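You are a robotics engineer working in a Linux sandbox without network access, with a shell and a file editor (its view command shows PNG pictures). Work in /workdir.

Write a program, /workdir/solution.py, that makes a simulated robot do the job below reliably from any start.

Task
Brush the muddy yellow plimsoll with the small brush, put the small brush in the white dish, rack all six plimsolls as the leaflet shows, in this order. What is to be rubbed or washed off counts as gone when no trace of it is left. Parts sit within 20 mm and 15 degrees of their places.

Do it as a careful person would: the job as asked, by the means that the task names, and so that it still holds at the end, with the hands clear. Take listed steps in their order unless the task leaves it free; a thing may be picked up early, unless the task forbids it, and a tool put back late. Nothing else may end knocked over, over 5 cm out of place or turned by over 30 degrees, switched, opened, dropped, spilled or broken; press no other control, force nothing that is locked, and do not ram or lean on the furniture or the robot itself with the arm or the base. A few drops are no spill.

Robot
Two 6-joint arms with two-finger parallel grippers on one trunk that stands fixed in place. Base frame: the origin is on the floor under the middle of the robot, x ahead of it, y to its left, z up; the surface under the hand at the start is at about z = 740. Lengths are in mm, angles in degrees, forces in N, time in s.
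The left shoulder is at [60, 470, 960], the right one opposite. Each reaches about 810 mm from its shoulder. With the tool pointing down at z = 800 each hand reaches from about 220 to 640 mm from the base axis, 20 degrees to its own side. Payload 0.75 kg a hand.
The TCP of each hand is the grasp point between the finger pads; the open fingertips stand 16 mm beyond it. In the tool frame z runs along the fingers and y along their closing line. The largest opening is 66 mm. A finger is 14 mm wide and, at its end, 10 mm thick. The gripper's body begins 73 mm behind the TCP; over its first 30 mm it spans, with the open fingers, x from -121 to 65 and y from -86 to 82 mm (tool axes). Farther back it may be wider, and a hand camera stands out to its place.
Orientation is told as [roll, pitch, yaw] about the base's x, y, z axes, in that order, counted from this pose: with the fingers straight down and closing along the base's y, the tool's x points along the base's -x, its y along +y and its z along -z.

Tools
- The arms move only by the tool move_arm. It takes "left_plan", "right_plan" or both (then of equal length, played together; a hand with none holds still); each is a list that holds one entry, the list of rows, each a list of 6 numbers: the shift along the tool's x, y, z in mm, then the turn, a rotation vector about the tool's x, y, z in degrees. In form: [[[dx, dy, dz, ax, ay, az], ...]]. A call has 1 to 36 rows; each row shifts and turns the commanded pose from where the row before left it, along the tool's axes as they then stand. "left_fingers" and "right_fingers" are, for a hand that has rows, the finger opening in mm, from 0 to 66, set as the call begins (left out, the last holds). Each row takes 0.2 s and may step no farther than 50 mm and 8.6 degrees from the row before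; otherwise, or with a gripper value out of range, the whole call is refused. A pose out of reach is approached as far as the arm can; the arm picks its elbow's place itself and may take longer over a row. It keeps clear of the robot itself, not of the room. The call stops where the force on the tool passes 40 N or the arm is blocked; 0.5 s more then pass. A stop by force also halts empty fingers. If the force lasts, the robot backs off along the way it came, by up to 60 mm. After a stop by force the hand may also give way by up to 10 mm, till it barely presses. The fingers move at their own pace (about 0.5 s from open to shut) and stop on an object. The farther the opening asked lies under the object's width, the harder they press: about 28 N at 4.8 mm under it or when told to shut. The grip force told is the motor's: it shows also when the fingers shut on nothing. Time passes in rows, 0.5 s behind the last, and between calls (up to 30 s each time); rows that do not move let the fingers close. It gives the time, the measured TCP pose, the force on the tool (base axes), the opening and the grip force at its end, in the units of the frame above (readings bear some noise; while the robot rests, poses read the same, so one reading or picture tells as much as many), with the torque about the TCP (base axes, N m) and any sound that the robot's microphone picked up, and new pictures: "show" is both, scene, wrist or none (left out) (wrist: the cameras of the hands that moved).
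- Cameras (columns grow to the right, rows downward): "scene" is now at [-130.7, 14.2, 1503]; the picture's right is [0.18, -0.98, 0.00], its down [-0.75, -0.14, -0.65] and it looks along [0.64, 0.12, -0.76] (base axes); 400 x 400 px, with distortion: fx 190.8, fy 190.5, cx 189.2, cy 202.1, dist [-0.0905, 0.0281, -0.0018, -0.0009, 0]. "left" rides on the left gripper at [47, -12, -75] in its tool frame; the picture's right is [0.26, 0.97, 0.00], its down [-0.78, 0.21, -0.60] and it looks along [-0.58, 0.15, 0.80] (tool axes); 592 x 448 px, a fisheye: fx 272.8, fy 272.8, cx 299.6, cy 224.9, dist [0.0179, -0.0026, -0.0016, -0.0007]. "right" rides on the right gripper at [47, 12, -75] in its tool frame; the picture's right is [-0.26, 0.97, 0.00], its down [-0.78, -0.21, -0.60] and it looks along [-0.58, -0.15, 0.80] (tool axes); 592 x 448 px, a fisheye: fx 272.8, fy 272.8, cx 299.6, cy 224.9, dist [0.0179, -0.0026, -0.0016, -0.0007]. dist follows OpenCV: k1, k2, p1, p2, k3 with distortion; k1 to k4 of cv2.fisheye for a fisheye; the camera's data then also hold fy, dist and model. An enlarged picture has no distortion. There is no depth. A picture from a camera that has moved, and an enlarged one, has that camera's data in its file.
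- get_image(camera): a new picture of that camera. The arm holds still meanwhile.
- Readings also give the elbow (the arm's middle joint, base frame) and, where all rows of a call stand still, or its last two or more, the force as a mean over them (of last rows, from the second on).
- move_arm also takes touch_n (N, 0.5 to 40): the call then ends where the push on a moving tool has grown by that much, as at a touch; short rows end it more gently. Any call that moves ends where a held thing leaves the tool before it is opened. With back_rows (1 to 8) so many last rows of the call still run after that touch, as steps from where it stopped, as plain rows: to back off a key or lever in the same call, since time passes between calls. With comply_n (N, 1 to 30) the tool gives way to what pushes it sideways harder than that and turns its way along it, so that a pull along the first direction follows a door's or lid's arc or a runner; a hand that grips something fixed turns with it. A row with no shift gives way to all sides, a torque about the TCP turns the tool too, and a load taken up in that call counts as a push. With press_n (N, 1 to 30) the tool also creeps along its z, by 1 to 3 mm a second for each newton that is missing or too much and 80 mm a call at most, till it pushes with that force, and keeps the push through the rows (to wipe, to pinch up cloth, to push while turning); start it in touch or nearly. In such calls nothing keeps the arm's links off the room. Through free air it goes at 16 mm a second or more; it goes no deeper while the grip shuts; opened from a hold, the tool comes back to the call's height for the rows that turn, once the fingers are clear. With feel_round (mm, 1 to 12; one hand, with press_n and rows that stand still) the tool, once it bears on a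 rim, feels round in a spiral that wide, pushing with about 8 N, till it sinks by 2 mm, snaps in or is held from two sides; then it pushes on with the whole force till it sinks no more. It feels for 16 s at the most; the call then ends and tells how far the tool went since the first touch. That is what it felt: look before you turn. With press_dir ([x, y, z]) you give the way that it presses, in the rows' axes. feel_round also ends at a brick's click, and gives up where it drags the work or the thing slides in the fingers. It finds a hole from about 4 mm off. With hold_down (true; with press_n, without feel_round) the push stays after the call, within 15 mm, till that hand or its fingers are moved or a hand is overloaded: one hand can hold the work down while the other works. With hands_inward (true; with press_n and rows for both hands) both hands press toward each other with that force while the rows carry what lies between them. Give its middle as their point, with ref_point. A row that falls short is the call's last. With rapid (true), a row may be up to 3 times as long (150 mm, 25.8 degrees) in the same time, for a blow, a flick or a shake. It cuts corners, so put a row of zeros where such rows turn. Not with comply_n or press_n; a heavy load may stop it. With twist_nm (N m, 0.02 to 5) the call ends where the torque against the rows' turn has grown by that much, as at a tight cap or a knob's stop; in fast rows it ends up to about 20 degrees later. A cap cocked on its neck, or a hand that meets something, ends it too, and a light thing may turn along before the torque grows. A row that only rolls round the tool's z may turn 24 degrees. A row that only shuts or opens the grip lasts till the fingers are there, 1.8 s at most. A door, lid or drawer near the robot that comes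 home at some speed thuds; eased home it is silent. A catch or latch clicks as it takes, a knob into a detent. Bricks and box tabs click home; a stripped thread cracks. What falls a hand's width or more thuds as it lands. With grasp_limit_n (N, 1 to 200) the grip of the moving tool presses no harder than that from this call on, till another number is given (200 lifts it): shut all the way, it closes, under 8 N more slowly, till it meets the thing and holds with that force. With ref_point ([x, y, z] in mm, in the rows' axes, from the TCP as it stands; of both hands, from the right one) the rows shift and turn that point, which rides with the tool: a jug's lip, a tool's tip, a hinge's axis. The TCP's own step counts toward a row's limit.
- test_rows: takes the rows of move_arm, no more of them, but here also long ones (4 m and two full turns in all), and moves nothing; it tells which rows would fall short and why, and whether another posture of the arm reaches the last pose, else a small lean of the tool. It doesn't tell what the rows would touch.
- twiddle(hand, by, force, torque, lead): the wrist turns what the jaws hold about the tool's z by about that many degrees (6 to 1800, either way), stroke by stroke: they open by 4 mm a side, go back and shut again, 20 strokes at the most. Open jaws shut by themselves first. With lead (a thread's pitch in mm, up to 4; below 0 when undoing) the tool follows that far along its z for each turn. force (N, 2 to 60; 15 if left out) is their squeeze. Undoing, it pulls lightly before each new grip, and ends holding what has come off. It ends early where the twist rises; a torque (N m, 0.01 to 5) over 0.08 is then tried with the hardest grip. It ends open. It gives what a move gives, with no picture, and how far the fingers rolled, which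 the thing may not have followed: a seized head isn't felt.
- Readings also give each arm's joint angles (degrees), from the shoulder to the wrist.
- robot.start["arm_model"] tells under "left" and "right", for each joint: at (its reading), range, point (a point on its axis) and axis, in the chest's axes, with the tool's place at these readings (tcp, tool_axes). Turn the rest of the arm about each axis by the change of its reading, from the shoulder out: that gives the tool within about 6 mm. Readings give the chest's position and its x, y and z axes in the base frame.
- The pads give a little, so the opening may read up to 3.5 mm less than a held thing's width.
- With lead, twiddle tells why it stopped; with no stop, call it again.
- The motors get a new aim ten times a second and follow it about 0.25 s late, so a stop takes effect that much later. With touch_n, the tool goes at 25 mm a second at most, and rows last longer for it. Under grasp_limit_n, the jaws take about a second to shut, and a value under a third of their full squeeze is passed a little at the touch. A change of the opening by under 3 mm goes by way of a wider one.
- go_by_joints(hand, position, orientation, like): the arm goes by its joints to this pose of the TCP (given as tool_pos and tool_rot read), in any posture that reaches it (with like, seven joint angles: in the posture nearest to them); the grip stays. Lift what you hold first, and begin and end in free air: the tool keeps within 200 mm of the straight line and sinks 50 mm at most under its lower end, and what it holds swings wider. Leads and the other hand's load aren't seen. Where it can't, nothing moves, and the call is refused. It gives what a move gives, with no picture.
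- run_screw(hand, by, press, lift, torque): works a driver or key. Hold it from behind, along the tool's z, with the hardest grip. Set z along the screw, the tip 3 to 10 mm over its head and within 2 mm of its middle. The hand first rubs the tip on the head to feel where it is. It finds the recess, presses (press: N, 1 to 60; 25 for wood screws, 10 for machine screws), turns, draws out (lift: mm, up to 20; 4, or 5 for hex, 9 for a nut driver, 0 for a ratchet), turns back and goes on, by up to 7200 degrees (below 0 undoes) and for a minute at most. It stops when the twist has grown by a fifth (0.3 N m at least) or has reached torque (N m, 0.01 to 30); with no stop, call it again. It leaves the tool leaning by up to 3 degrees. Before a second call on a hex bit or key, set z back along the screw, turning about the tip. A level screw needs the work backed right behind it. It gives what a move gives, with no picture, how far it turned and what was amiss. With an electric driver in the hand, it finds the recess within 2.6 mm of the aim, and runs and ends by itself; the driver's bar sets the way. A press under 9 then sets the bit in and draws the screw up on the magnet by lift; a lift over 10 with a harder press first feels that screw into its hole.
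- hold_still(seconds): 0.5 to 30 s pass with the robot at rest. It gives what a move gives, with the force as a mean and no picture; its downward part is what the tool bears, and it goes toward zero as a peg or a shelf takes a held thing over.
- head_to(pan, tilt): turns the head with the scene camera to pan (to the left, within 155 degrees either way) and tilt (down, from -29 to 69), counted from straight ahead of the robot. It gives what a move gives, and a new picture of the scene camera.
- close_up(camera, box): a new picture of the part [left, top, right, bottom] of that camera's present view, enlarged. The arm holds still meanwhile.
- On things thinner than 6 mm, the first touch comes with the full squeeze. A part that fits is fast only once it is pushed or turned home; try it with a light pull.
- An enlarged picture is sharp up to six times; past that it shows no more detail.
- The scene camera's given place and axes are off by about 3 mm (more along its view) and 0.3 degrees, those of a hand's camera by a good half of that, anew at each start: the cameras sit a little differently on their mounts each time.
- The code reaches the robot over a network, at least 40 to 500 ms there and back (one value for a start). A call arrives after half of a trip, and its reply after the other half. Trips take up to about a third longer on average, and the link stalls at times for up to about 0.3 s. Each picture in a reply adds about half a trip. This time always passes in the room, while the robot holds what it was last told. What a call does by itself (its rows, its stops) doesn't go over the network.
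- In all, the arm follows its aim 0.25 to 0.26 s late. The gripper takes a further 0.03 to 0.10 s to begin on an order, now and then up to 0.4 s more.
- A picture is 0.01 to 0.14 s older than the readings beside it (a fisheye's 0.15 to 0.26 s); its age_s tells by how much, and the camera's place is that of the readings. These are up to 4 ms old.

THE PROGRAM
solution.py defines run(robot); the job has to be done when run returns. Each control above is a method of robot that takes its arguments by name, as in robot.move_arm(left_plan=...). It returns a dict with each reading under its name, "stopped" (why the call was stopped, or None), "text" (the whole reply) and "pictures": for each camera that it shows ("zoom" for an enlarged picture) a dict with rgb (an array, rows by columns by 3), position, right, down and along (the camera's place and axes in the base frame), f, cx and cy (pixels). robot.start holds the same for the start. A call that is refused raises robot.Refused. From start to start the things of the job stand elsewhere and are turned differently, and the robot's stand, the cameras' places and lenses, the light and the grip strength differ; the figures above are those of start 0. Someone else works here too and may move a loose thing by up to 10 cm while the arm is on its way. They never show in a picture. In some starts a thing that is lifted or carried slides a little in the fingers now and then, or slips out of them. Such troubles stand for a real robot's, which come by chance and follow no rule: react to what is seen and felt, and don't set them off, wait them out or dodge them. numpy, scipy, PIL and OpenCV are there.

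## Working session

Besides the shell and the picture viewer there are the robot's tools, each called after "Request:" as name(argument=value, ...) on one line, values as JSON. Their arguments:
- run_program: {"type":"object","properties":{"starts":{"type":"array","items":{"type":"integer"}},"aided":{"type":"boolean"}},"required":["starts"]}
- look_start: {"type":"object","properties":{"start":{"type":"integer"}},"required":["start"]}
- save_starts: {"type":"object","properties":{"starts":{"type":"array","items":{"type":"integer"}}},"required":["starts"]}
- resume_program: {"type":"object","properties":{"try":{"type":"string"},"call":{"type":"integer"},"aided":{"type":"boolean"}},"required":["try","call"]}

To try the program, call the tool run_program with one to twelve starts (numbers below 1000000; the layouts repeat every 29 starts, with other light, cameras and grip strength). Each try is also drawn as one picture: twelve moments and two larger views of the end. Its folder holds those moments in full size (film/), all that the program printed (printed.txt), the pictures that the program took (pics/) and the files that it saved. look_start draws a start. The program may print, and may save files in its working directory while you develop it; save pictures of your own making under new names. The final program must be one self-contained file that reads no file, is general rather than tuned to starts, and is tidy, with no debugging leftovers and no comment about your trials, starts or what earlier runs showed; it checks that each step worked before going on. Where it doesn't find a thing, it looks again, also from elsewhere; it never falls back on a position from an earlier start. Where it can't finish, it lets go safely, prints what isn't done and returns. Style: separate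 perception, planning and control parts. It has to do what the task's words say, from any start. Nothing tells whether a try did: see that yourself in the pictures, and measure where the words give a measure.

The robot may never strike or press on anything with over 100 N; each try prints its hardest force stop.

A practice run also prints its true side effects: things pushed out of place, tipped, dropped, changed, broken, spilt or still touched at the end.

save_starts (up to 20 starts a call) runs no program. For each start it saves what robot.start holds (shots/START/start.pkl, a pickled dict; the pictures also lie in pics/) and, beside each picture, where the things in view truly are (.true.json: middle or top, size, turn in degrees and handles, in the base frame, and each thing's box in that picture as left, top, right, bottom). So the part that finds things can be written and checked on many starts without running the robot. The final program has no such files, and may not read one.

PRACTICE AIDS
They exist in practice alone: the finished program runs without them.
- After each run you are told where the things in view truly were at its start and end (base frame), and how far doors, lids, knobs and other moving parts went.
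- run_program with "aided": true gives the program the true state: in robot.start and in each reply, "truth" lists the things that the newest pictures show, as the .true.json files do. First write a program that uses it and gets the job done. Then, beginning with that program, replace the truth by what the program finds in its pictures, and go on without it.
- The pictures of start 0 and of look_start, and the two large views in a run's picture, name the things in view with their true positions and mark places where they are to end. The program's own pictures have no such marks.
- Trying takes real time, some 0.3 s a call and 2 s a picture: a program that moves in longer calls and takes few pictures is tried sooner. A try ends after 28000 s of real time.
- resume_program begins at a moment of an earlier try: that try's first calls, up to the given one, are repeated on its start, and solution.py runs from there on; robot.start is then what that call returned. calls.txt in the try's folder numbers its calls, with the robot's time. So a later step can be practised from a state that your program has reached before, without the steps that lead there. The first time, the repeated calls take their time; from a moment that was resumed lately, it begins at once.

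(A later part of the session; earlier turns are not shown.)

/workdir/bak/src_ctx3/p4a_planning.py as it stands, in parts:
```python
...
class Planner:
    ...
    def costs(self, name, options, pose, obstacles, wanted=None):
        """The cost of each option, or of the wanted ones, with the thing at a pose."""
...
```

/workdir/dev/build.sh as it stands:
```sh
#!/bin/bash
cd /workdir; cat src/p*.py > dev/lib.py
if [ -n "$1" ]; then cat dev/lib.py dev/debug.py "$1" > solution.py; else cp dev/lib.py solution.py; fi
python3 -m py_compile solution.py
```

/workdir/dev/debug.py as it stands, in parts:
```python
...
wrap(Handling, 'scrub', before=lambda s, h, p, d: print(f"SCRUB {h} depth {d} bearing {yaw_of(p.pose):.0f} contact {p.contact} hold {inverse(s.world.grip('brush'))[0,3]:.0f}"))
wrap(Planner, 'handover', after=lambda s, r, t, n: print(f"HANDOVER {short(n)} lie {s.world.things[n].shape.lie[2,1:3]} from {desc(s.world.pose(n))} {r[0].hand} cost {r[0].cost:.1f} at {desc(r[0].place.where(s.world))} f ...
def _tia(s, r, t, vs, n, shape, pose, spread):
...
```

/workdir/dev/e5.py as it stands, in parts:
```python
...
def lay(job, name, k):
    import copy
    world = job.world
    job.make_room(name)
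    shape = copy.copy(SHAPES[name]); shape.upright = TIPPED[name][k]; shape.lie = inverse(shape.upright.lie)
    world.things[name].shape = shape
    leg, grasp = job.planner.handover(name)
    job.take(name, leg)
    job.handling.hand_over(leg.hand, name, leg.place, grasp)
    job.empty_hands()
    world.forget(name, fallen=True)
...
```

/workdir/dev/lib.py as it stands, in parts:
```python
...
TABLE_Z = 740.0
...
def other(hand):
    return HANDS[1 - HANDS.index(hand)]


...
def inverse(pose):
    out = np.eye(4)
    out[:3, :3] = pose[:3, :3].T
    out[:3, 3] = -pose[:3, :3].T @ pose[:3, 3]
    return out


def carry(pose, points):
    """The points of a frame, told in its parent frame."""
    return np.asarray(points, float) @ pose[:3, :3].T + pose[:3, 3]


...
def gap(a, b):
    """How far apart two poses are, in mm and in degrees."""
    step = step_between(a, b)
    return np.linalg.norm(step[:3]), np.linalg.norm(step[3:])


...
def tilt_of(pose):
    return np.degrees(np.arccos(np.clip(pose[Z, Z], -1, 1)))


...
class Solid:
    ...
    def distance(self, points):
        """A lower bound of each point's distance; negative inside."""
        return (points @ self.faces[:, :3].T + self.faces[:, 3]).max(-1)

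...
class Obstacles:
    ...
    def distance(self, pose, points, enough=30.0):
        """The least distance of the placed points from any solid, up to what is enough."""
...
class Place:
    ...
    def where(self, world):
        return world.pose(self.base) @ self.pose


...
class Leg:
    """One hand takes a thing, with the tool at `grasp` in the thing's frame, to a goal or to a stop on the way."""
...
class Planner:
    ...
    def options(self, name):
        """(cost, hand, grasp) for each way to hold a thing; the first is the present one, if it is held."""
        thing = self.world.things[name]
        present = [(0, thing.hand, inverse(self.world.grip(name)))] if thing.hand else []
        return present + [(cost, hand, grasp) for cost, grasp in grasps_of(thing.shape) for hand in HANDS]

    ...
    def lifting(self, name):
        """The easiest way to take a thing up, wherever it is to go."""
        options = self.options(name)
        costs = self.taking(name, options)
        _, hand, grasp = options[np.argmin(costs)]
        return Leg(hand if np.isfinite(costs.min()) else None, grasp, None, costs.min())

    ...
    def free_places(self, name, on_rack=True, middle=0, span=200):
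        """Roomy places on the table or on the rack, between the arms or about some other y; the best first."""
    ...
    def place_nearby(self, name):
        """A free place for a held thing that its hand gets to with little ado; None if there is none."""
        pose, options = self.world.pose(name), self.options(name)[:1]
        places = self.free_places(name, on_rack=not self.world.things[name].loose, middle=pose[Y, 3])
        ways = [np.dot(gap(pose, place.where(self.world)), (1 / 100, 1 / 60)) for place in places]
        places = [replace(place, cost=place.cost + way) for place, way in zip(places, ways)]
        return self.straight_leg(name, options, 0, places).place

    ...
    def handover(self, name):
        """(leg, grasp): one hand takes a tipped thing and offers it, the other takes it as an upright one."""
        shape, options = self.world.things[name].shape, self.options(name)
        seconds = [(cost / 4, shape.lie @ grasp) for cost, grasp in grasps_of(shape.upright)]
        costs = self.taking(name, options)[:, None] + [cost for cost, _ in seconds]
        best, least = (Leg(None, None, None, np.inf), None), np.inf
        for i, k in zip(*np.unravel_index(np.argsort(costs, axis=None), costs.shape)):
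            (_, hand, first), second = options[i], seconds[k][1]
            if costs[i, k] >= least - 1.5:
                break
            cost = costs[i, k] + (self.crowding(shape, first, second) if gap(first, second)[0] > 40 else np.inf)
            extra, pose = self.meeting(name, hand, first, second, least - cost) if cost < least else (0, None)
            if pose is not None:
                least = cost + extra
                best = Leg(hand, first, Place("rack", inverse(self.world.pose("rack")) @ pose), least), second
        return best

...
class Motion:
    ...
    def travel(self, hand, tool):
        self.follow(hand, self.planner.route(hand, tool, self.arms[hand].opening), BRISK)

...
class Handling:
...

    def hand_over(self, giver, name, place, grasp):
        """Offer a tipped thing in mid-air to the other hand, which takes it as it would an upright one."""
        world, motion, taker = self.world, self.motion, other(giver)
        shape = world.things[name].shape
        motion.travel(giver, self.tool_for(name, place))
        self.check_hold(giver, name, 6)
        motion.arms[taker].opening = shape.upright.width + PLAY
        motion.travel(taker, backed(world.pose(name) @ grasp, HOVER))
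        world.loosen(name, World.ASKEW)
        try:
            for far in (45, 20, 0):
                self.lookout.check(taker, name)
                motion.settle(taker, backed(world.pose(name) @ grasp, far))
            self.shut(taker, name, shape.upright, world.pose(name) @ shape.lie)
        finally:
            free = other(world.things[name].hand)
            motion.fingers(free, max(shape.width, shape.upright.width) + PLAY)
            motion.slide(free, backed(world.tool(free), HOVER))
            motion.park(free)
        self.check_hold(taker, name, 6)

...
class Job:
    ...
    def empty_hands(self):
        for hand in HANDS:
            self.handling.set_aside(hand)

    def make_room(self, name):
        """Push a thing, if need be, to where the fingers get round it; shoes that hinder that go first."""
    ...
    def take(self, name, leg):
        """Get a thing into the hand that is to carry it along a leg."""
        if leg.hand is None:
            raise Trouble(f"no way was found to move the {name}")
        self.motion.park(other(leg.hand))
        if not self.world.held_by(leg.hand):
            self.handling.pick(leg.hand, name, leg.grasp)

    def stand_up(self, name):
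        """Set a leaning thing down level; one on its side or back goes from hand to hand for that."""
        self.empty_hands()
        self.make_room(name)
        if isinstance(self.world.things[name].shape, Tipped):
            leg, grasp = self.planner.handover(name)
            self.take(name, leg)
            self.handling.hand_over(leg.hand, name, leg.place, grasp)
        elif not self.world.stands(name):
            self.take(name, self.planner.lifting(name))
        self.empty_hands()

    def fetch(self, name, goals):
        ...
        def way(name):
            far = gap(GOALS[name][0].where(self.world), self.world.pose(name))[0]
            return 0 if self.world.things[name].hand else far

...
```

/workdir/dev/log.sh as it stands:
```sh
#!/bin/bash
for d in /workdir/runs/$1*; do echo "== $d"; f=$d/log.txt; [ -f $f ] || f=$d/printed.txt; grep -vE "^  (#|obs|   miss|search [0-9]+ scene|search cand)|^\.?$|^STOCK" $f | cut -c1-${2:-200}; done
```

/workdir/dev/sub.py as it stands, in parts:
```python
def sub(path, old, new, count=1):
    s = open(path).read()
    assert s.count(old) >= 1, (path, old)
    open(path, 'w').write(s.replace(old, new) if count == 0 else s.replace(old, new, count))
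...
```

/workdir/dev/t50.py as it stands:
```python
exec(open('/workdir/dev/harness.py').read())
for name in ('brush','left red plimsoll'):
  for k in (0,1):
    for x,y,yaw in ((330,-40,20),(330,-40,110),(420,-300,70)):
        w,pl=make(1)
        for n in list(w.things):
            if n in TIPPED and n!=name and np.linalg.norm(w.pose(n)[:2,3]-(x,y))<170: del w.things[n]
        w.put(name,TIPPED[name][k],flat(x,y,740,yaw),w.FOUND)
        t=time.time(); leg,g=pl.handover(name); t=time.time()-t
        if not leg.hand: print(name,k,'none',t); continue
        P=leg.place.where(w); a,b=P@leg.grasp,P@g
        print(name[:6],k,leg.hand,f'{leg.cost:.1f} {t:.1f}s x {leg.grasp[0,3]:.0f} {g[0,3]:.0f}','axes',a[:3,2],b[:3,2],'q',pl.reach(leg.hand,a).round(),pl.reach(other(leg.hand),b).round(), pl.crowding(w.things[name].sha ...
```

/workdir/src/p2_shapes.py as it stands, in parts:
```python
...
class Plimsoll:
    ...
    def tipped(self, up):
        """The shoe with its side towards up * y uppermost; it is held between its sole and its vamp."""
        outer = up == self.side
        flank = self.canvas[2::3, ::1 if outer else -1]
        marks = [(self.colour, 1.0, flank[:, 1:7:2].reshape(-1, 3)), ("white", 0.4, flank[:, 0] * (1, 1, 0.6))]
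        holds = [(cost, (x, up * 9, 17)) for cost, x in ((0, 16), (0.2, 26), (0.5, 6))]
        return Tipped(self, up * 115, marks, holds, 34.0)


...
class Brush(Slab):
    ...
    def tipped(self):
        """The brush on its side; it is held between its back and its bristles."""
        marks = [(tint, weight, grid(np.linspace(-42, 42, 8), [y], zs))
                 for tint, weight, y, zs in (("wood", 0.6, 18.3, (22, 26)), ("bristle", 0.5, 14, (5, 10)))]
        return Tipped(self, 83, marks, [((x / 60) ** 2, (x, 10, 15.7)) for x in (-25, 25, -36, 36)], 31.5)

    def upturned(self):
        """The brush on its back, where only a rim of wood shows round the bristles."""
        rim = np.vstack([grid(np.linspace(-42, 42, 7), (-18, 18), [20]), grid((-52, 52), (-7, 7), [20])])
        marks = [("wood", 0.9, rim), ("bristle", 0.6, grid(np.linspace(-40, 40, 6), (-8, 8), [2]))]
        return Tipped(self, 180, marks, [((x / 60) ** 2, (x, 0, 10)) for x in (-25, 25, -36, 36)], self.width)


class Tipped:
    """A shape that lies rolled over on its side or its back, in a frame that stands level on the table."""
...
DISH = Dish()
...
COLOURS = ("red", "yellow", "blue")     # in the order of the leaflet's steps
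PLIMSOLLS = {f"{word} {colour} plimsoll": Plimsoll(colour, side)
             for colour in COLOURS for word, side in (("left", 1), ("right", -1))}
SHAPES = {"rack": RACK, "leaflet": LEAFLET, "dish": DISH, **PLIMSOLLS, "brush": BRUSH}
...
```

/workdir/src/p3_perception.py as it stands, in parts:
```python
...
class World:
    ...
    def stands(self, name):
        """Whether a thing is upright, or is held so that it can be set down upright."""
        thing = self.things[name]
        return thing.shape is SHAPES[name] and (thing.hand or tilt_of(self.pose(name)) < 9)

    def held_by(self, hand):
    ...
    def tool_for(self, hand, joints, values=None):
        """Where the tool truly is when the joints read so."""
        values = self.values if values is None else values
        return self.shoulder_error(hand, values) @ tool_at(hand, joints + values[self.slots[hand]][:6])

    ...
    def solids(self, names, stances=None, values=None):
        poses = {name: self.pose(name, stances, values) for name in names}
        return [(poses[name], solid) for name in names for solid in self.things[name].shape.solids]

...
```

```bash
cd /workdir; dev/log.sh 037 170 | sed "s/'name': //; s/'foot_top_z'/z/; s/ plimsoll//"
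```

```text
== /workdir/runs/037_start30
DROP brush 0 0 ('dish', (30, 30, 0)) right 3.1 (527,-196,70 y14 t1)
TRUTH {'small brush', 'centre': [519.0, -237.0, 762.0], 'yaw': -169.0, 'tilt': 80, z: [741.0, 782.0]}
FALLEN 12 brush ('(520,-229,-3 y11 t1)', array([1. , 0.1])) [20.4s]
PUSH right open 0 [ 444.  -222.6  774.1] -> [ 466.1 -213.2  774.2] axis [ 0.2 -0.5 -0.8] from (520,-229,-3 y11 t1) expect (521,-232,-1 y15 t0) prospect 128 [2s]
FALLEN 13 brush ('(527,-227,-1 y9 t3)', array([1. , 0.1])) [20.5s]
PUSHED to (527,-227,-1 y9 t3)
PUSH right open 52 [ 448.2 -256.6  784.9] -> [ 508.2 -256.2  785.2] axis [ 0.2 -0.5 -0.8] from (527,-227,-1 y9 t3) expect (581,-230,-1 y3 t0) prospect 12 [3s]
FALLEN 14 brush ('(571,-230,-2 y9 t3)', array([1. , 0.1])) [13.5s]
PUSHED to (571,-230,-2 y9 t3)
HANDOVER brush lie [1.  0.1] from (571,-230,-2 y9 t3) right cost 3.0 at (360,0,190 y-166 t39) first x 36 axis [-0.  -0.1 -1. ] second x -30 axis [ 0.3  0.9 -0.1] [0s]
  search 15 right dish (554,-232,0 y-167 t0) [0.7s]
trouble: not where it was: the dish
PUSH right open 52 [ 574.  -219.8  785.9] -> [ 550.2 -278.2  785.6] axis [ 0.2 -0.5 -0.8] from (573,-230,-1 y10 t3) expect (571,-280,-1 y9 t0) prospect 36 [2s]
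FALLEN 16 brush ('(564,-271,-1 y7 t13)', array([1. , 0.1])) [16.4s]
PUSHED to (564,-271,-1 y7 t13)
HANDOVER brush lie [1.  0.1] from (564,-271,-1 y7 t13) right cost 2.2 at (360,0,190 y157 t37) first x -25 axis [ 0.2 -0.1 -1. ] second x 30 axis [-0.3  0.9 -0.1] [0s]
  search 17 right lbp none [0.2s]
trouble: not where it was: the left blue
NEAR obs67 brush least 0.62 True (365,-284,-1 y179 t2) [0.6s]
PLACED brush [-14.5  11.2  -0.9  -1.8  -1.3  -1.2]
  search 22 right dish none [0.8s]
  search 23 right dish (366,-298,-0 y-2 t0) [0.8s]
PUSH right open 52 [ 456.8 -314.5  767.6] -> [ 440.5 -275.8  767.6] axis [-0.2  0.  -1. ] from (365,-284,-1 y179 t2) expect (348,-279,-3 y-176 t0) prospect 197 [2s]
FALLEN 24 brush ('(354,-272,-2 y-179 t1)', array([1. , 0.1])) [13.5s]
PUSHED to (354,-272,-2 y-179 t1)
HANDOVER brush lie [1.  0.1] from (354,-272,-2 y-179 t1) right cost 6.0 at (360,0,190 y152 t37) first x -36 axis [ 0.2 -0.1 -1. ] second x 15 axis [-0.5  0.9 -0.1] [0s]
PLACED brush [ 0.3  1.  -2.1  0.5 -0.2 -0.1]
TRUTH {'small brush', 'centre': [534.0, 1.0, 818.0], 'yaw': -39.0, 'tilt': 0, z: [802.0, 834.0]}
DROP left red 0 0 ('left blue plimsoll', (0, 15, 0)) right 0.0 (358,34,90 y63 t1)
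TRUTH {'left red', 'centre': [341.0, 15.0, 797.0], 'yaw': 71.0, 'tilt': 29, z: [737.0, 856.0]}
FALLEN 25 lrp ('(346,31,36 y71 t29)', array([0., 1.])) [13.7s]
PLACED lrp [-0.6  0.4  0.4 -0.1  0.   0.5]
TRUTH {'left red', 'centre': [350.0, -74.0, 763.0], 'yaw': 135.0, 'tilt': 0, z: [740.0, 787.0]}
DROP brush 0 0 ('left yellow', (0, 10, 0)) left 4.1 (362,143,90 y-177 t0)
TRUTH {'small brush', 'centre': [351.0, 86.0, 758.0], 'yaw': -2.0, 'tilt': 80, z: [737.0, 778.0]}
FALLEN 26 brush ('(351,89,-5 y-2 t7)', array([1. , 0.1])) [13.6s]
PUSH left open 0 [422.3  83.3 769.8] -> [358.4 109.3 769.4] axis [ 0.  0. -1.] from (351,89,-5 y-2 t7) expect (292,91,-2 y13 t0) prospect 11 [2s]
FALLEN 27 brush ('(298,100,-2 y5 t2)', array([1. , 0.1])) [13.9s]
PUSHED to (298,100,-2 y5 t2)
HANDOVER brush lie [1.  0.1] from (298,100,-2 y5 t2) left cost 2.5 at (360,-0,190 y-14 t39) first x -36 axis [ 0.  -0.1 -1. ] second x 30 axis [-0.3  0.9 -0.1] [0s]
PLACED brush [ 2.3 -0.5 -1.3  0.  -0.1 -1.1]
TRUTH {'small brush', 'centre': [402.0, -184.0, 756.0], 'yaw': -1.0, 'tilt': 0, z: [740.0, 772.0]}
DROP right yellow 0 0 ('rack', (-85, 0, 0)) left 0.0 (446,207,99 y0 t0)
trouble the left arm stopped: stopped in row 10 (left hand): the held thing left the tool; the commanded pose is now the measured one
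the right yellow has slipped out of the left hand
FALLEN 28 ryp ('(370,284,1 y-148 t1)', array([0., 1.])) [13.0s]
DROP brush 0 20 ('rack', (-20, -100, 0)) right 1.5 (511,108,110 y-120 t20)
NEAR obs179 brush least 0.62 False (402,-177,-1 y-1 t0) [0.6s]
trouble not where it was: the brush
FALLEN 29 brush ('(316,-146,0 y-1 t0)', array([0., 1.])) [14.5s]
DROP left red 0 0 ('dish', (0, 20, 0)) right 5.4 (366,-268,70 y1 t1)
NEAR obs192 lrp least 0.86 False (347,-68,65 y135 t1) [0.7s]
TRUTH {'left red', 'centre': [363.0, -283.0, 776.0], 'yaw': 1.0, 'tilt': 15, z: [740.0, 812.0]}
FALLEN 30 lrp ('(361,-271,13 y2 t14)', array([0., 1.])) [12.7s]
NEAR obs205 lrp least 0.82 False (362,-269,82 y1 t13) [0.7s]
PLACED lrp [ 0.1  1.9  0.5 -0.1 -0.2 -0.7]
TRUTH {'left red', 'centre': [476.0, -174.0, 763.0], 'yaw': -1.0, 'tilt': 0, z: [740.0, 787.0]}
DROP right red 0 20 ('rack', (-10, 180, 0)) left 0.0 (520,388,110 y0 t20)
TRUTH {'right red', 'centre': [516.0, 377.0, 825.0], 'yaw': 0.0, 'tilt': 1, z: [801.0, 850.0]}
FALLEN 31 rrp ('(514,384,62 y-0 t1)', array([0., 1.])) [17.8s]
TRUTH {'right red', 'centre': [516.0, 377.0, 825.0], 'yaw': 0.0, 'tilt': 1, z: [801.0, 850.0]}
The job: drops done
== /workdir/runs/037_start43
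DROP brush 0 0 ('dish', (30, 30, 0)) right 1.1 (650,-208,70 y-170 t1)
TRUTH {'small brush', 'centre': [642.0, -153.0, 758.0], 'yaw': 9.0, 'tilt': 80, z: [737.0, 778.0]}
FALLEN 12 brush ('(641,-148,-4 y-171 t5)', array([1. , 0.1])) [18.1s]
PUSH right open 52 [ 630.3 -147.8  773.2] -> [ 622.1 -128.4  773.3] axis [ 0.5  0.  -0.9] from (641,-148,-4 y-171 t5) expect (638,-136,-1 y180 t0) prospect 4 [3s]
NEAR obs27 brush least 0.62 True (598,-142,-4 y-172 t6) [1.0s]
PUSHED to (596,-142,-5 y-171 t6)
HANDOVER brush lie [1.  0.1] from (596,-142,-5 y-171 t6) right cost 1.4 at (360,0,190 y-165 t46) first x 36 axis [-0.2 -0.1 -1. ] second x -30 axis [ 0.2  1.  -0.1] [0s]
NEAR obs29 brush least 0.76 True (578,-143,-4 y-168 t6) [0.9s]
trouble: the brush lies otherwise than was thought
HANDOVER brush lie [1.  0.1] from (580,-144,-3 y-170 t2) right cost 2.5 at (440,0,190 y-165 t40) first x 36 axis [-0.  -0.1 -1. ] second x -30 axis [ 0.3  0.9 -0.1] [0s]
PLACED brush [ 0.7 -0.3 -3.8 -0.3  0.1  1.4]
TRUTH {'small brush', 'centre': [537.0, -1.0, 818.0], 'yaw': 142.0, 'tilt': 0, z: [802.0, 834.0]}
DROP left red 0 0 ('left blue plimsoll', (0, 15, 0)) right 0.0 (344,1,90 y5 t0)
TRUTH {'left red', 'centre': [364.0, -93.0, 762.0], 'yaw': 31.0, 'tilt': 110, z: [727.0, 797.0]}
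FALLEN 13 lrp ('(366,-92,-3 y32 t7)', array([-0.9, -0.4])) [17.2s]
HANDOVER lrp lie [-0.9 -0.4] from (366,-92,-3 y32 t7) right cost 1.7 at (440,-0,190 y-7 t70) first x 26 axis [ 0.  -0.4 -0.9] second x -50 axis [ 0.2 -0.9  0.4] [0s]
PLACED lrp [ 1.5 -0.5 -0.8  0.1 -0.2 -0.2]
TRUTH {'left red', 'centre': [401.0, -95.0, 763.0], 'yaw': -45.0, 'tilt': 0, z: [740.0, 787.0]}
DROP brush 0 0 ('left yellow', (0, 10, 0)) left 2.7 (375,142,90 y-152 t1)
TRUTH {'small brush', 'centre': [381.0, 82.0, 758.0], 'yaw': 35.0, 'tilt': 80, z: [737.0, 778.0]}
FALLEN 14 brush ('(384,82,-3 y36 t8)', array([1. , 0.1])) [12.4s]
PUSH left open 16 [319.2  72.4 774. ] -> [355.2  72.7 774.3] axis [ 0.3 -0.2 -0.9] from (384,82,-3 y36 t8) expect (406,91,-2 y42 t1) prospect 24 [1s]
FALLEN 15 brush ('(406,88,-2 y41 t4)', array([1. , 0.1])) [13.2s]
PUSHED to (406,88,-2 y41 t4)
HANDOVER brush lie [1.  0.1] from (406,88,-2 y41 t4) left cost 7.4 at (440,-0,190 y-23 t40) first x -25 axis [-0.  -0.1 -1. ] second x 30 axis [-0.5  0.9 -0.1] [0s]
PLACED brush [-0.2 -0.2 -1.2 -0.1 -0.1 -0.3]
TRUTH {'small brush', 'centre': [325.0, -153.0, 756.0], 'yaw': -46.0, 'tilt': 0, z: [740.0, 772.0]}
DROP right yellow 0 0 ('rack', (-85, 0, 0)) left 0.0 (447,203,99 y0 t1)
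TRUTH {'right yellow', 'centre': [406.0, 219.0, 797.0], 'yaw': -23.0, 'tilt': 32, z: [735.0, 860.0]}
FALLEN 16 ryp ('(418,222,38 y-23 t32)', array([0., 1.])) [14.8s]
PLACED ryp [-0.8  0.4  0.3 -0.  -0.1  0.1]
TRUTH {'right yellow', 'centre': [349.0, 244.0, 763.0], 'yaw': 0.0, 'tilt': 0, z: [740.0, 787.0]}
DROP brush 0 20 ('rack', (-20, -100, 0)) right 1.6 (512,104,109 y-120 t20)
TRUTH {'small brush', 'centre': [526.0, 120.0, 820.0], 'yaw': -156.0, 'tilt': 80, z: [799.0, 840.0]}
FALLEN 17 brush ('(527,122,58 y24 t4)', array([1. , 0.1])) [16.9s]
HANDOVER brush lie [1.  0.1] from (527,122,58 y24 t4) left cost 2.2 at (440,0,190 y-21 t43) first x -25 axis [ 0.3 -0.1 -0.9] second x 30 axis [-0.2  1.  -0.1] [0s]
PLACED brush [-0.5 -0.5 -1.3 -0.  -0.1 -0.1]
TRUTH {'small brush', 'centre': [324.0, -153.0, 756.0], 'yaw': 157.0, 'tilt': 0, z: [740.0, 772.0]}
DROP left red 0 0 ('dish', (0, 20, 0)) right 0.2 (621,-223,70 y10 t1)
TRUTH {'left red', 'centre': [618.0, -236.0, 772.0], 'yaw': 4.0, 'tilt': 6, z: [740.0, 804.0]}
FALLEN 18 lrp ('(618,-233,5 y4 t6)', array([0., 1.])) [11.6s]
TRUTH {'left red', 'centre': [618.0, -236.0, 772.0], 'yaw': 4.0, 'tilt': 6, z: [740.0, 804.0]}
DROP right red 0 20 ('rack', (-10, 180, 0)) left 0.2 (521,384,110 y0 t19)
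TRUTH {'left red', 'centre': [618.0, -236.0, 772.0], 'yaw': 4.0, 'tilt': 6, z: [740.0, 804.0]}
TRUTH {'right red', 'centre': [516.0, 382.0, 825.0], 'yaw': 1.0, 'tilt': 1, z: [801.0, 850.0]}
FALLEN 19 rrp ('(515,385,61 y1 t1)', array([0., 1.])) [17.2s]
TRUTH {'left red', 'centre': [618.0, -236.0, 772.0], 'yaw': 4.0, 'tilt': 6, z: [740.0, 804.0]}
TRUTH {'right red', 'centre': [516.0, 382.0, 825.0], 'yaw': 1.0, 'tilt': 1, z: [801.0, 850.0]}
The job: drops done
```

```bash
cd /workdir; cat > /tmp/ed.py <<'EOF'
exec(open('dev/sub.py').read())
sub(sh, '''        return Tipped(self, 83, marks, [((x / 60) ** 2, (x, 10, 15.7)) for x in (-25, 25, -36, 36)], 31.5)''',
'''        holds = [((x / 60) ** 2 + cost, (x, y, 15.7)) for x in (0, -25, 25, -36, 36) for cost, y in ((0, 10), (2, 18))]
        return Tipped(self, 80, marks, holds, 31.5)''')
sub(sh, "(x, 0, 10)) for x in (-25, 25, -36, 36)]", "(x, 0, 10)) for x in (0, -25, 25, -36, 36)]")
sub(sh, "return Tipped(self, up * 115, marks, holds, 34.0)", "return Tipped(self, up * (100 if outer else 110), marks, holds, 34.0)")
sub(w, '''        """Whether a thing is upright, or is held so that it can be set down upright."""
        thing = self.things[name]
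        return thing.shape is SHAPES[name] and (thing.hand or tilt_of(self.pose(name)) < 9)
''', '''        """Whether a thing is held upright or stands level; a shoe that has fallen into the dish does not."""
        thing, pose = self.things[name], self.pose(name)
        if thing.hand or thing.shape is not SHAPES[name]:
            return thing.shape is SHAPES[name]
        if name in PLIMSOLLS and "dish" in self.things:
            footprint = carry(inverse(self.pose("dish")) @ pose, thing.shape.skin) * (1, 1, 0)
            if DISH.solids[0].distance(footprint + (0, 0, 1)).min() < 0 and pose[Z, 3] > TABLE_Z + 3:
                return False
        return tilt_of(pose) < 9
''')
sub(j, '''        """Set a leaning thing down level; one on its side or back goes from hand to hand for that."""
        self.empty_hands()
        self.make_room(name)
        if isinstance(self.world.things[name].shape, Tipped):
            leg, grasp = self.planner.handover(name)
            self.take(name, leg)
            self.handling.hand_over(leg.hand, name, leg.place, grasp)
        elif not self.world.stands(name):
            self.take(name, self.planner.lifting(name))
        self.empty_hands()
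''', '''        """Set a fallen thing on a free place; one on its side or back goes from hand to hand on the way."""
        self.empty_hands()
        self.make_room(name)
        handover = isinstance(self.world.things[name].shape, Tipped) and self.planner.handover(name)
        if handover:
            self.take(name, handover[0])
            self.handling.hand_over(name, *handover)
        elif not self.world.stands(name):
            self.take(name, self.planner.lifting(name))
        self.empty_hands()
''')
sub(c, '''    def hand_over(self, giver, name, place, grasp):''', '''    def hand_over(self, name, leg, grasp):''')
sub(c, "world, motion, taker = self.world, self.motion, other(giver)", "world, motion, giver, taker = self.world, self.motion, leg.hand, other(leg.hand)")
sub(c, "motion.travel(giver, self.tool_for(name, place))", "motion.travel(giver, self.tool_for(name, leg.place))")
sub(p, '''        """(leg, grasp): one hand takes a tipped thing and offers it, the other takes it as an upright one."""''',
 '''        """(leg, grasp): one hand offers a tipped thing, the other takes it as an upright one; None if they can't."""''')
sub(p, "        best, least = (Leg(None, None, None, np.inf), None), np.inf\n", "        best, least = None, costs.min() + 7\n")
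sub(p, '''        pose, options = self.world.pose(name), self.options(name)[:1]
        places = self.free_places(name, on_rack=not self.world.things[name].loose, middle=pose[Y, 3])
        ways = [np.dot(gap(pose, place.where(self.world)), (1 / 100, 1 / 60)) for place in places]
''', '''        pose, options = self.world.pose(name), self.options(name)[:1]
        places = self.free_places(name, on_rack=not self.world.things[name].loose, middle=pose[Y, 3], span=300)
        ways = [np.dot(gap(pose, place.where(self.world)), (1 / 100, 1 / 60)) + 10 * (place.pose[Z, 3] > 30)
                for place in places]
''')
sub('dev/debug.py', '''if r[0].hand else f"HANDOVER none''', '''if r else f"HANDOVER none''')
sub('dev/e5.py', "job.handling.hand_over(leg.hand, name, leg.place, grasp)", "job.handling.hand_over(name, leg, grasp)")
sub('dev/t50.py', "leg,g=pl.handover(name); t", "leg,g=pl.handover(name) or (Leg(None,0,0,0),0); t")
EOF
python3 /tmp/ed.py; ./dev/build.sh dev/e0.py; OMP_NUM_THREADS=1 python3 dev/t50.py | cut -c1-60; tail -8 /tmp/t12.txt | cut -c1-250; cat src/p4b_pushing.py
```

```text
brush 0 right 2.1 1.4s x -25 30 axes [-0.2  0.7 -0.7] [-0.2 
brush 0 right 1.4 1.1s x 36 -30 axes [-0.3  0.7 -0.6] [-0.3 
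brush 0 right 1.6 0.5s x -36 30 axes [-0.1  0.7 -0.7] [-0.1 
brush 1 right 2.2 0.9s x 36 -15 axes [ 0.   1.  -0.2] [-0.  
brush 1 right 2.2 1.1s x -36 15 axes [-0.   1.  -0.2] [ 0.  
brush 1 right 2.2 0.5s x -36 15 axes [-0.   1.  -0.2] [ 0.  
left r 0 right 1.4 0.3s x 26 -38 axes [-0.3  0.7 -0.6] [-0.3
left r 0 left 1.0 0.4s x 16 -50 axes [-0.1 -0.7 -0.7] [-0.1 
left r 0 right 6.1 0.1s x 6 -50 axes [-0.1  0.7 -0.7] [-0.1 
left r 1 left 1.1 0.3s x 26 -50 axes [-0.2 -0.7 -0.7] [ 0.3 
left r 1 right 1.1 0.2s x 26 -50 axes [ 0.   0.7 -0.7] [ 0. 
left r 1 right 1.7 0.1s x 26 -38 axes [-0.1  0.7 -0.7] [-0.1
21 (355,162,0,180)STOP-[7s] b:r4.0@(350,-25,0,23)[8s] b:l0.3 x0 c0 b-90 n36 b:l3.6@(350,-25,0,23)[4s] b:r0.3 rrp:l0.2 lrp:r5.1@(350,-25,0,-158)[4s] lrp:l1.8 ryp:l0.9 lyp:l0.5 lbp:l0.9 rbp:l5.1[3s]
22 (347,159,0,-180)STOP(350,100,0,-180)[3s] lyp:l0.2 b:r1.4 x-15 c-12 b-90 n46 b:r0.0 rrp:l0.3 lrp:r5.7@(350,-100,0,-23) lrp:l2.2 ryp:l0.5 lyp:l0.5 lbp:l3.6@(300,0,0,-90) lbp:l0.5 rbp:l6.5@(375,0,0,90) rbp:r3.3
23 (309,-46,0,-178)STOP(325,-25,0,-112)[21s] lyp:r0.1 b:r8.7 x-30 c-24 b-90 n40 b:r0.0 rrp:l0.2 lrp:r9.5@(484,-25,63,0)[11s] lrp:l3.2 ryp:l7.3 lyp:l1.0 lbp:r0.2 rbp:l4.7@(275,0,0,-135)[3s] rbp:r1.4
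24 PUSH(b,inf) (369,109,0,-180)STOP-[3s] b:r3.9 x-15 c-12 b-90 n16 b:r0.0 rrp:l0.3 lrp:l2.8 ryp:l0.2 lyp:l0.5 lbp:l0.9 rbp:l4.0
25 PUSH(b,inf) (320,102,0,158)STOP(325,125,0,-135)[6s] lyp:l0.7 b:r3.5 x30 c24 b90 n34 b:r5.0@(475,-175,0,-158)[4s] b:r0.3 rrp:l0.4 lrp:r5.7@(300,-100,0,-23) lrp:l2.2 lyp:l0.7 ryp:l0.6 lbp:l2.2 rbp:l5.1@(275,0,0,-135) rbp:r1.7
26 (351,128,0,168)STOP(375,100,0,-90)[4s] lyp:l0.2 b:r0.8 x0 c0 b-90 n18 b:r0.0 rrp:l0.2 lrp:r6.1@(300,-150,0,-90)[4s] lrp:l2.4 ryp:l0.2 lyp:l2.5 lbp:r3.5@(300,0,0,-90) lbp:l0.5 rbp:l6.4@(325,-25,0,112) rbp:r3.1
27 PULL(b,6) (377,122,0,164)STOP-[2s] b:r3.0 x-15 c-12 b-90 n46 b:r4.7@(550,-125,0,23) b:r0.3 rrp:l0.3 lrp:r6.1@(300,-150,0,-90) lrp:l2.4 lyp:l0.4 ryp:l0.5 lbp:l1.5 rbp:l6.4@(350,-25,0,-45) rbp:r3.3
28 PUSH(b,inf) (337,113,0,175)STOP-[3s] b:r3.8 x0 c12 b-76 n20 b:r0.0 rrp:l0.3 lrp:r5.7@(350,-75,0,-23) lrp:l2.3 ryp:l0.2 lyp:l0.5 lbp:l1.5 rbp:l9.8@(300,0,0,-112)[3s] rbp:l3.2

# =============================================================================
# Planning: pushing a thing to where the fingers have room to take it
# =============================================================================

class Chart:
    """Distances to the obstacles on a lattice round a spot on the table, to try many positions at once."""

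    CELL, SPAN, MARGIN, LEVELS, FAR, ARM = 2.0, 78, 110, 130, 14.0, 590.0

    def __init__(self, frame, parts):
        """The rack is fixed and takes no harm from a graze, so it counts as a little thinner."""
        self.frame = frame
        across = np.arange(-self.SPAN - self.MARGIN, self.SPAN + self.MARGIN + 1, dtype=np.float32) * self.CELL
        axes = across, across, np.arange(self.LEVELS, dtype=np.float32) * self.CELL
        field = np.full([len(axis) for axis in axes], self.FAR, np.float32)
        for pose, solid in parts:
            corners = carry(inverse(frame) @ pose, solid.corners)
            cut = tuple(slice(*np.searchsorted(axis, (low - self.FAR, high + self.FAR)))
                        for axis, low, high in zip(axes, corners.min(0), corners.max(0)))
            x, y, z = np.ix_(*(axis[part] for axis, part in zip(axes, cut)))
            faces = (solid.faces @ inverse(pose) @ frame + (0, 0, 0, 2 * (solid in RACK.solids))).astype(np.float32)
            field[cut] = np.minimum(field[cut], reduce(np.maximum, (a * x + b * y + d + c * z for a, b, c, d in faces)))
        self.field = np.ascontiguousarray(np.moveaxis(field.clip(-self.FAR) * 4, 2, 0).round(), np.int8)
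        self.from_above = np.minimum.accumulate(self.field[::-1])[::-1]
        self.stations = np.stack(np.meshgrid(*[across[self.MARGIN:-self.MARGIN]] * 2, [0], indexing="ij"), -1)[:, :, 0]

    def room(self, points, field, every=1):
        """The clearance of the points, when shifted to each station, or to every few."""
        x, y, z = np.round(points / self.CELL).astype(int).T
        inside = (np.maximum(abs(x), abs(y)) <= self.MARGIN) & (z < self.LEVELS)
        windows = sliding_window_view(field, self.stations.shape[:2], axis=(1, 2))[..., ::every, ::every]
        return windows[z[inside].clip(0), x[inside] + self.MARGIN, y[inside] + self.MARGIN].min(0) / np.float32(4)

    def spare_reach(self, tool, every=1):
        """By how much the nearer arm is long enough for a tool pose, when shifted to each station."""
        wrist = carry(raised(tool, HOVER / 2), (0, 0, -WRIST_TO_TCP))
        shoulders = carry(inverse(self.frame), [SHOULDER[hand][:3, 3] for hand in HANDS]) - wrist
        x, y = self.stations[::every, :1, X], self.stations[:1, ::every, Y]
        return self.ARM - np.sqrt(np.minimum(*((x - a) ** 2 + (y - b) ** 2 + c ** 2 for a, b, c in shoulders)))

    def cells(self, at):
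        return tuple(np.clip(np.round(part / self.CELL).astype(int) + self.SPAN, 0, 2 * self.SPAN)
                     for part in (at.real, at.imag))


class Slider:
    """How a flat-lying thing gives way to fingers. Points of the plane are complex, angles in radians."""

    FRICTION, SPAN = 0.15, 240

    def __init__(self, shape):
        sides, bounds = compass(24) @ (1, 1j), (shape.skin[:, :2] @ compass(24).T).max(0)
        heights = grid(*[range(-self.SPAN, self.SPAN + 1)] * 2) @ compass(24).T - bounds
        self.distances, self.normals = heights.max(1), sides[heights.argmax(1)]
        self.gyration = 0.75 * bounds.max()

    def cells(self, points):
        x, y = (np.clip(part + self.SPAN + 0.5, 0, 2 * self.SPAN).astype(int) for part in (points.real, points.imag))
        return x * (2 * self.SPAN + 1) + y

    def apart(self, points, angle):
        """How far from the thing, which is turned by an angle, the nearest of each row of points is."""
        return self.distances[self.cells(points / np.exp(1j * angle))].min(-1)

    def yielded(self, outline, way, at, angle):
        """The thing's position and angle once it is out of the way of a finger that has gone some way."""
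        spin = np.exp(1j * angle)
        points = (outline - at[..., None]) / spin[..., None]
        point = np.take_along_axis(points, self.distances[self.cells(points)].argmin(-1)[..., None], -1)[..., 0]
        lever, inward, way = 1j * point, -self.normals[self.cells(point)], way / spin
        force = (way - lever * (way * lever.conj()).real / (self.gyration ** 2 + abs(lever) ** 2)) / inward
        force = inward * (1 + 1j * np.clip(force.imag / np.maximum(force.real, 1e-3), -self.FRICTION, self.FRICTION))
        turning = (force * lever.conj()).real / self.gyration ** 2
        depth = np.maximum(-self.distances[self.cells(point)], 0)
        amount = depth / np.maximum(((force + lever * turning) / inward).real, 0.4)
        return at + force * amount * spin, angle + turning * amount


@dataclass
class Push:
    """The tool comes in to `start` and goes straight to `end`; the thing should then be at `outcome`."""
    hand: str
    opening: float
    pinch: bool         # whether the fingers hold an end of the thing on the way
    start: Place
    end: Place
    outcome: Place
    prospect: float     # what it will still cost, after that, to take the thing


class PushPlanner:
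    """Maps what it costs to push a thing clear from each pose near its own, and chooses pushes by that map."""

    TURNS, STEP, COARSE, TIP_Z, TOUCH_Z = 36, 3.0, 3, 15.0, 30.0
    WAYS = np.array([1, 1j, -1, -1j])
    STRIDES = (2, 3, 4, 6, 8, 11)       # the lengths of the map's pushes, in its cells
    ERRORS = np.array([0, 3j, -3j])     # of the fingers' place, to either side of their way
    SNUG, DOUBT, LOST = 2.0, 14.0, 225.0

    def __init__(self, planner, name):
        world = planner.world
        self.planner, self.name, self.shape = planner, name, world.things[name].shape
        self.random, self.slider = np.random.default_rng(len(planner.setbacks)), Slider(self.shape)
        spot = (inverse(world.pose("rack")) @ world.pose(name))[:2, 3]
        self.origin = shift(*np.round(spot / Chart.CELL) * Chart.CELL)
        self.chart = Chart(world.pose("rack") @ self.origin, planner.solids([name]))
        self.cell = self.COARSE * self.chart.CELL
        self.map_attitudes()
        self.map_prospects(world.ground)

    def state(self):
        """The thing's position and angle in the chart."""
        world = self.planner.world
        pose = inverse(world.pose("rack") @ self.origin) @ world.pose(self.name)
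        return pose[:2, 3] @ (1, 1j), np.radians(yaw_of(pose))

    def holds_good(self):
        return self.planner.world.things[self.name].shape is self.shape and abs(self.state()[0]) < 80

    @staticmethod
    def outline(points, count=12):
        """So many points evenly round some points of the plane; far away if there are none."""
        if not len(points):
            return np.full(count, 1e4 + 0j)
        ring = points[np.argmax(points @ compass(16).T, 0)[np.r_[:16, 0]]] @ (1, 1j)
        along = np.r_[0, np.cumsum(abs(np.diff(ring)))]
        return np.interp(np.arange(count) * along[-1] / count, along, ring)

    def attitudes_of_hand(self):
        """(tool, opening) with one finger or both low enough to push, and neither likely to graze the top."""
        leans = [(a, b) for a, b in grid(*[range(-45, 46, 15)] * 2) if a * b == 0 or abs(a) <= 30 and -30 <= b < 0]
        for lean, yaw, opening in itertools.product(leans, (0, 90, 180, 270), (0, 16, 52)):
            tool = turn(Y, lean[1]) @ turn(X, lean[0]) @ turn(Z, yaw) @ POINTING_DOWN
            low, high = sorted(finger[:, Z].min() for finger in np.split(carry(tool, finger_points(opening)), 2))
            both = high - low < 18
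            lift = min(self.TIP_Z - low, self.TIP_Z + 6 - high) if both else self.TIP_Z - low
            if (both or high + lift > self.TOUCH_Z + 6) and carry(tool, BODY_SKIN)[:, Z].min() + lift > 52:
                yield raised(tool, lift), opening

    def map_attitudes(self):
        """For each attitude: where the hand can be, and the outlines of its fingers at the thing's height.

        It comes in along its fingers; a flank may then glance off an edge, but an end would land on it.
        """
        chart, self.attitudes, tips, rooms = self.chart, [], [], []
        for tool, opening in self.attitudes_of_hand():
            within = chart.spare_reach(tool) > 0
            within[[0, -1]] = within[:, [0, -1]] = False
            if within.any():
                points = hand_points(opening)
                ends = np.vstack([points[points[:, Z] > 10] - (0, 0, back) for back in np.arange(0, ENTRY, 4)])
                beside = np.minimum(chart.room(carry(tool, points), chart.field),
                                    chart.room(carry(tool @ shift(z=-ENTRY), points), chart.from_above))
                above = np.minimum(beside, chart.room(carry(tool, ends), chart.field) - 1.5)
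                rooms.append(np.where(within, [above, beside], 0))
                fingers = np.split(carry(tool, finger_points(opening)), 2)
                tips.append([self.outline(finger[finger[:, Z] < self.TOUCH_Z, :2]) for finger in fingers])
                self.attitudes.append((tool, opening))
        self.tips, (self.room_above, self.room_beside) = np.array(tips), np.moveaxis(rooms, 1, 0)

    def cost(self, room, length):
        """Of a push so long, in which the hand has so much room."""
        return np.where(room > self.SNUG, 8 + length / 12 + np.maximum(8 - room, 0) ** 2 / 3, self.LOST)

    def closing_in(self, attitude, start, ways, angle):
        """Of hands placed about the thing, those that are just clear of it, each with the ways that lead to it."""
        tips = self.tips[attitude].reshape(len(start), -1) + start[:, None]
        clear = self.slider.apart(tips, angle)
        near = np.flatnonzero((clear > 3.5) & (clear < 3.5 + self.cell))
        k, way = np.nonzero(self.slider.apart(tips[near, None] + 8 * ways[:, None], angle) < clear[near, None] - 3)
        return attitude[near[k]], start[near[k]], way

    def advanced(self, attitude, hand, way, at, angle):
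        """The thing's position and angle once the hand has gone one more step."""
        for finger in (0, 1):
            at, angle = self.slider.yielded(self.tips[attitude, finger] + hand[..., None], way, at, angle)
        return at, angle

    def shifted(self, maps, margin, fill):
        """Windows on maps: entry [..., i, j] is a map as seen i - margin and j - margin cells further on."""
        padded = np.pad(maps, [(0, 0)] * (maps.ndim - 2) + [(margin, margin)] * 2, constant_values=fill)
        return sliding_window_view(padded, maps.shape[-2:], axis=(-2, -1))

    def map_runs(self):
        """For each stride, way and attitude: the cost of a push that begins in each cell."""
        runs = np.zeros((len(self.STRIDES), 4, *self.room_above[:, ::self.COARSE, ::self.COARSE].shape), np.uint8)
        for k, way in enumerate(self.WAYS):
            room = self.room_above
            for far in range(1, self.STRIDES[-1] * self.COARSE + 1):
                room = np.minimum(room, np.roll(self.room_beside, -far * int(way.real + way.imag), 1 + k % 2))
                if far / self.COARSE in self.STRIDES:
                    best = ndimage.maximum_filter1d(room, self.COARSE, 2 - k % 2)[:, ::self.COARSE, ::self.COARSE]
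                    runs[self.STRIDES.index(far / self.COARSE), k] = self.cost(best, far * self.chart.CELL)
        return runs

    def moves(self, angle, runs, margin):
        """The steps (turns and cells) that pushes give the thing at an angle, and their cost in each cell.

        A push also costs as much as its outcome may differ from the whole step that stands for it.
        """
        spots = grid(*[np.arange(-margin, margin + 1) * self.cell] * 2) @ (1, 1j)
        spots = spots[self.slider.apart(spots[:, None], angle) < 56]
        attitude, start = np.repeat(np.arange(len(self.tips)), len(spots)), np.tile(spots, len(self.tips))
        attitude, start, way = self.closing_in(attitude, start, self.WAYS, angle)
        towards, pushes = self.WAYS[way, None], []
        at, turned = (np.full((len(start), 2), value) for value in (0j, angle))
        for far in np.arange(1, self.STRIDES[-1] * self.cell / self.STEP + 1) * self.STEP:
            hand = start[:, None] + (far + self.ERRORS[1:]) * towards
            at, turned = self.advanced(attitude[:, None], hand, towards, at, turned)
            if far / self.cell in self.STRIDES:
                ends = np.dstack([(turned - angle) * self.TURNS / (2 * np.pi), at.real / self.cell, at.imag / self.cell])
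                step = ends.mean(1, keepdims=True).round()
                doubt = np.linalg.norm(ends - step, axis=2).mean(1) * self.DOUBT
                pushes.append(np.c_[step[:, 0], doubt, 0 * way + self.STRIDES.index(far / self.cell), way, attitude,
                                    start.real / self.cell + margin, start.imag / self.cell + margin])
        pushes = np.vstack(pushes).round().astype(int)
        pushes = pushes[pushes[:, :3].any(1) & (pushes[:, 3] < 256 - self.LOST)]
        pushes = pushes[np.lexsort(pushes[:, :3].T)]
        groups = np.split(pushes, np.flatnonzero(np.diff(pushes[:, :3], axis=0).any(1)) + 1)
        return (np.array([group[0, :3] for group in groups]),
                np.array([(runs[tuple(group[:, 4:].T)] + group[:, 3, None, None].astype(np.uint8)).min(0)
                          for group in groups]))

    def map_taking(self):
        """For each turn and cell: the cost of taking the thing there, or of first pulling it out by an end."""
        chart, points, costs = self.chart, hand_points(self.shape.width + PLAY), []
        grasps = [(cost, grasp, chart.from_above) for cost, grasp in grasps_of(self.shape, (0, -25, 25))]
        grasps += [(8, pinch, chart.field) for pinch in self.shape.pinches]
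        for yaw in np.arange(self.TURNS) * 360 / self.TURNS:
            least = self.LOST
            for cost, grasp, field in grasps:
                tool = turn(Z, yaw) @ grasp
                room, spare = chart.room(carry(tool, points), field, self.COARSE), chart.spare_reach(tool, self.COARSE)
                effort = 2 * (cost + chart.FAR - room) + np.maximum(30 - spare, 0) / 3
                least = np.minimum(least, np.where((spare > 0) & (room > 5), effort, self.LOST))
            costs.append(least)
        return np.array(costs, np.float32)

    def map_prospects(self, ground, margin=19):
        """Value iteration over the thing's poses; the blur stands for the chance in each push's outcome."""
        chart, angles = self.chart, np.arange(self.TURNS) * 2 * np.pi / self.TURNS
        on_table = ground.distance(carry(chart.frame, chart.stations)) < 15
        self.fits = np.array([np.where(on_table, chart.room(carry(turn(Z, yaw), self.shape.skin), chart.field), -9)
                              for yaw in np.degrees(angles)])
        blocked = self.fits[:, ::self.COARSE, ::self.COARSE] < -1
        runs, in_the_way = self.shifted(self.map_runs(), margin, self.LOST), self.shifted(blocked, margin, True)
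        moves = []
        for k, angle in enumerate(angles):
            steps, costs = self.moves(angle, runs, margin)
            *_, end = way = [tuple((((k, margin, margin) + (steps * part).round().astype(int)) % (self.TURNS, 99, 99)).T)
                             for part in (0.33, 0.67, 1)]
            moves.append((end, np.where(np.any([in_the_way[cells] for cells in way], 0), np.uint8(self.LOST), costs)))
        prospect = taking = self.map_taking()
        for _ in range(14):
            prospect = np.where(blocked, ndimage.minimum_filter(np.where(blocked, self.LOST, prospect), 3) + 15, prospect)
            self.prospect = ndimage.gaussian_filter(prospect.clip(0, self.LOST), 0.6, mode=("wrap", "nearest", "nearest"))
            ahead = self.shifted(self.prospect, margin, self.LOST)
            prospect = np.minimum(taking, [(ahead[end] + costs).min(0) for end, costs in moves])

    def look_up(self, at, angle):
        """The thing's clearance and its prospect at some poses."""
        turns, middle = angle * self.TURNS / (2 * np.pi), self.chart.SPAN / self.COARSE
        return (self.fits[(np.round(turns).astype(int) % self.TURNS, *self.chart.cells(at))],
                ndimage.map_coordinates(self.prospect, [turns, at.real / self.cell + middle, at.imag / self.cell + middle],
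                                        order=1, mode="grid-wrap"))

    def some(self, room, count):
        """Indices of so many at random; rather those with little room, which are the rarer."""
        return np.argsort(self.random.random(len(room)) * room ** 2)[:count]

    def sample(self, origin, angle, count=12000):
        """Pushes that the hand has room to begin: attitude, start and way."""
        stations, ways = self.chart.stations @ (1, 1j, 0), compass(16) @ (1, 1j)
        attitude, x, y = np.nonzero((self.room_above > self.SNUG) & (self.slider.apart(stations[..., None] - origin, angle) < 56))
        keep = self.some(self.room_above[attitude, x, y], 15 * count)
        attitude, start, way = self.closing_in(attitude[keep], stations[x[keep], y[keep]] - origin, ways, angle)
        start, way = start + origin, ways[way]
        room = np.minimum(self.room_above[(attitude, *self.chart.cells(start))],
                          self.room_beside[(attitude, *self.chart.cells(start + 12 * way))])
        keep = np.flatnonzero(room > self.SNUG)
        keep = keep[self.some(room[keep], count)]
        return attitude[keep], start[keep], way[keep]

    def outcomes(self, origin, turned):
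        """Rows of: cost, prospect, attitude, the hand's start and end, the thing's position and angle.

        Each push is also tried with the fingers a little off, and its prospect is the mean of those tries.
        """
        attitude, start, way = self.sample(origin, turned)
        at, angle = (np.full((len(start), len(self.ERRORS)), value) for value in (origin, turned))
        fits, prospect = self.look_up(at, angle)
        room, least, rows = self.room_above[(attitude, *self.chart.cells(start))], min(fits.min(initial=2) - 1, 0.5), []
        for length in self.STEP * np.arange(1, 29):
            hand = start + way * length
            hands = hand[:, None] + way[:, None] * self.ERRORS
            at, angle = self.advanced(attitude[:, None], hands, way[:, None], at, angle)
            room = np.minimum(room, self.room_beside[(attitude, *self.chart.cells(hand))])
            fits, ahead = self.look_up(at, angle)
            prospect = np.where(fits > least, ahead, prospect)
            moved = abs(at[:, 0] - origin) + abs(angle[:, 0] - turned) * self.slider.gyration
            alive = (room > self.SNUG) & (fits[:, 0] > least)
            rows.append(np.c_[self.cost(room, length), prospect.mean(1), attitude, start, hand, at[:, 0], angle[:, 0]][
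                alive & (moved > 6)])
            attitude, start, way, at, angle, room, prospect = (
                values[alive] for values in (attitude, start, way, at, angle, room, prospect))
        return np.vstack(rows)

    def pulls(self):
        """Ways to pinch an end of the thing and draw it along its length; first those with the most room."""
        world, opening, pulls = self.planner.world, self.shape.width + PLAY, []
        pose, obstacles, points = world.pose(self.name), self.planner.obstacles([self.name]), hand_points(opening)
        for pinch, length in itertools.product(self.shape.pinches, (20, 35, 50)):
            way = [pose @ shift(x=np.sign(pinch[X, 3]) * far) for far in np.arange(0, length + 1, 5)]
            tools = [spot @ pinch for spot in way] + [pose @ pinch @ shift(z=-back) for back in (15, 30, ENTRY)]
            room = min(obstacles.distance(tool, points, 8) for tool in tools)
            if room > 0.5 and all(obstacles.distance(spot, self.shape.skin, 4) > -1 for spot in way):
                end = inverse(self.chart.frame) @ way[-1]
                prospect = self.look_up(end[:2, 3:].T @ (1, 1j), np.radians([yaw_of(end)]))[1][0]
                poses = [inverse(self.chart.frame) @ place for place in (pose @ pinch, way[-1] @ pinch)] + [end]
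                pulls.append((self.cost(room + 2, length) + prospect - 8, prospect, opening, poses, True))
        return sorted(pulls, key=lambda pull: pull[0])

    def pushes(self):
        """The most promising pushes, in the same form: total cost, prospect, opening, poses, whether it pinches."""
        rows = self.outcomes(*self.state())
        for cost, prospect, attitude, start, end, at, angle in rows[np.argsort(rows[:, :2].real.sum(1))][:6000]:
            tool, opening = self.attitudes[int(attitude.real)]
            poses = [shift(point.real, point.imag) @ pose
                     for point, pose in ((start, tool), (end, tool), (at, turn(Z, np.degrees(angle.real))))]
            yield (cost + prospect).real, prospect.real, opening, poses, False

    def plan(self):
        """The most promising push or pull that an arm can make; None if none leads anywhere."""
        world = self.planner.world
        for _, prospect, opening, poses, pinch in heapq.merge(self.pulls(), self.pushes(), key=lambda move: move[0]):
            places = [Place("rack", self.origin @ pose) for pose in poses]
            strain, hand = min((sum(self.planner.strain(hand, place.where(world)) for place in places[:2]), hand)
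                               for hand in HANDS)
            if np.isfinite(strain) and prospect < self.LOST - 20:
                return Push(hand, opening, pinch, *places, prospect)
        return None
```

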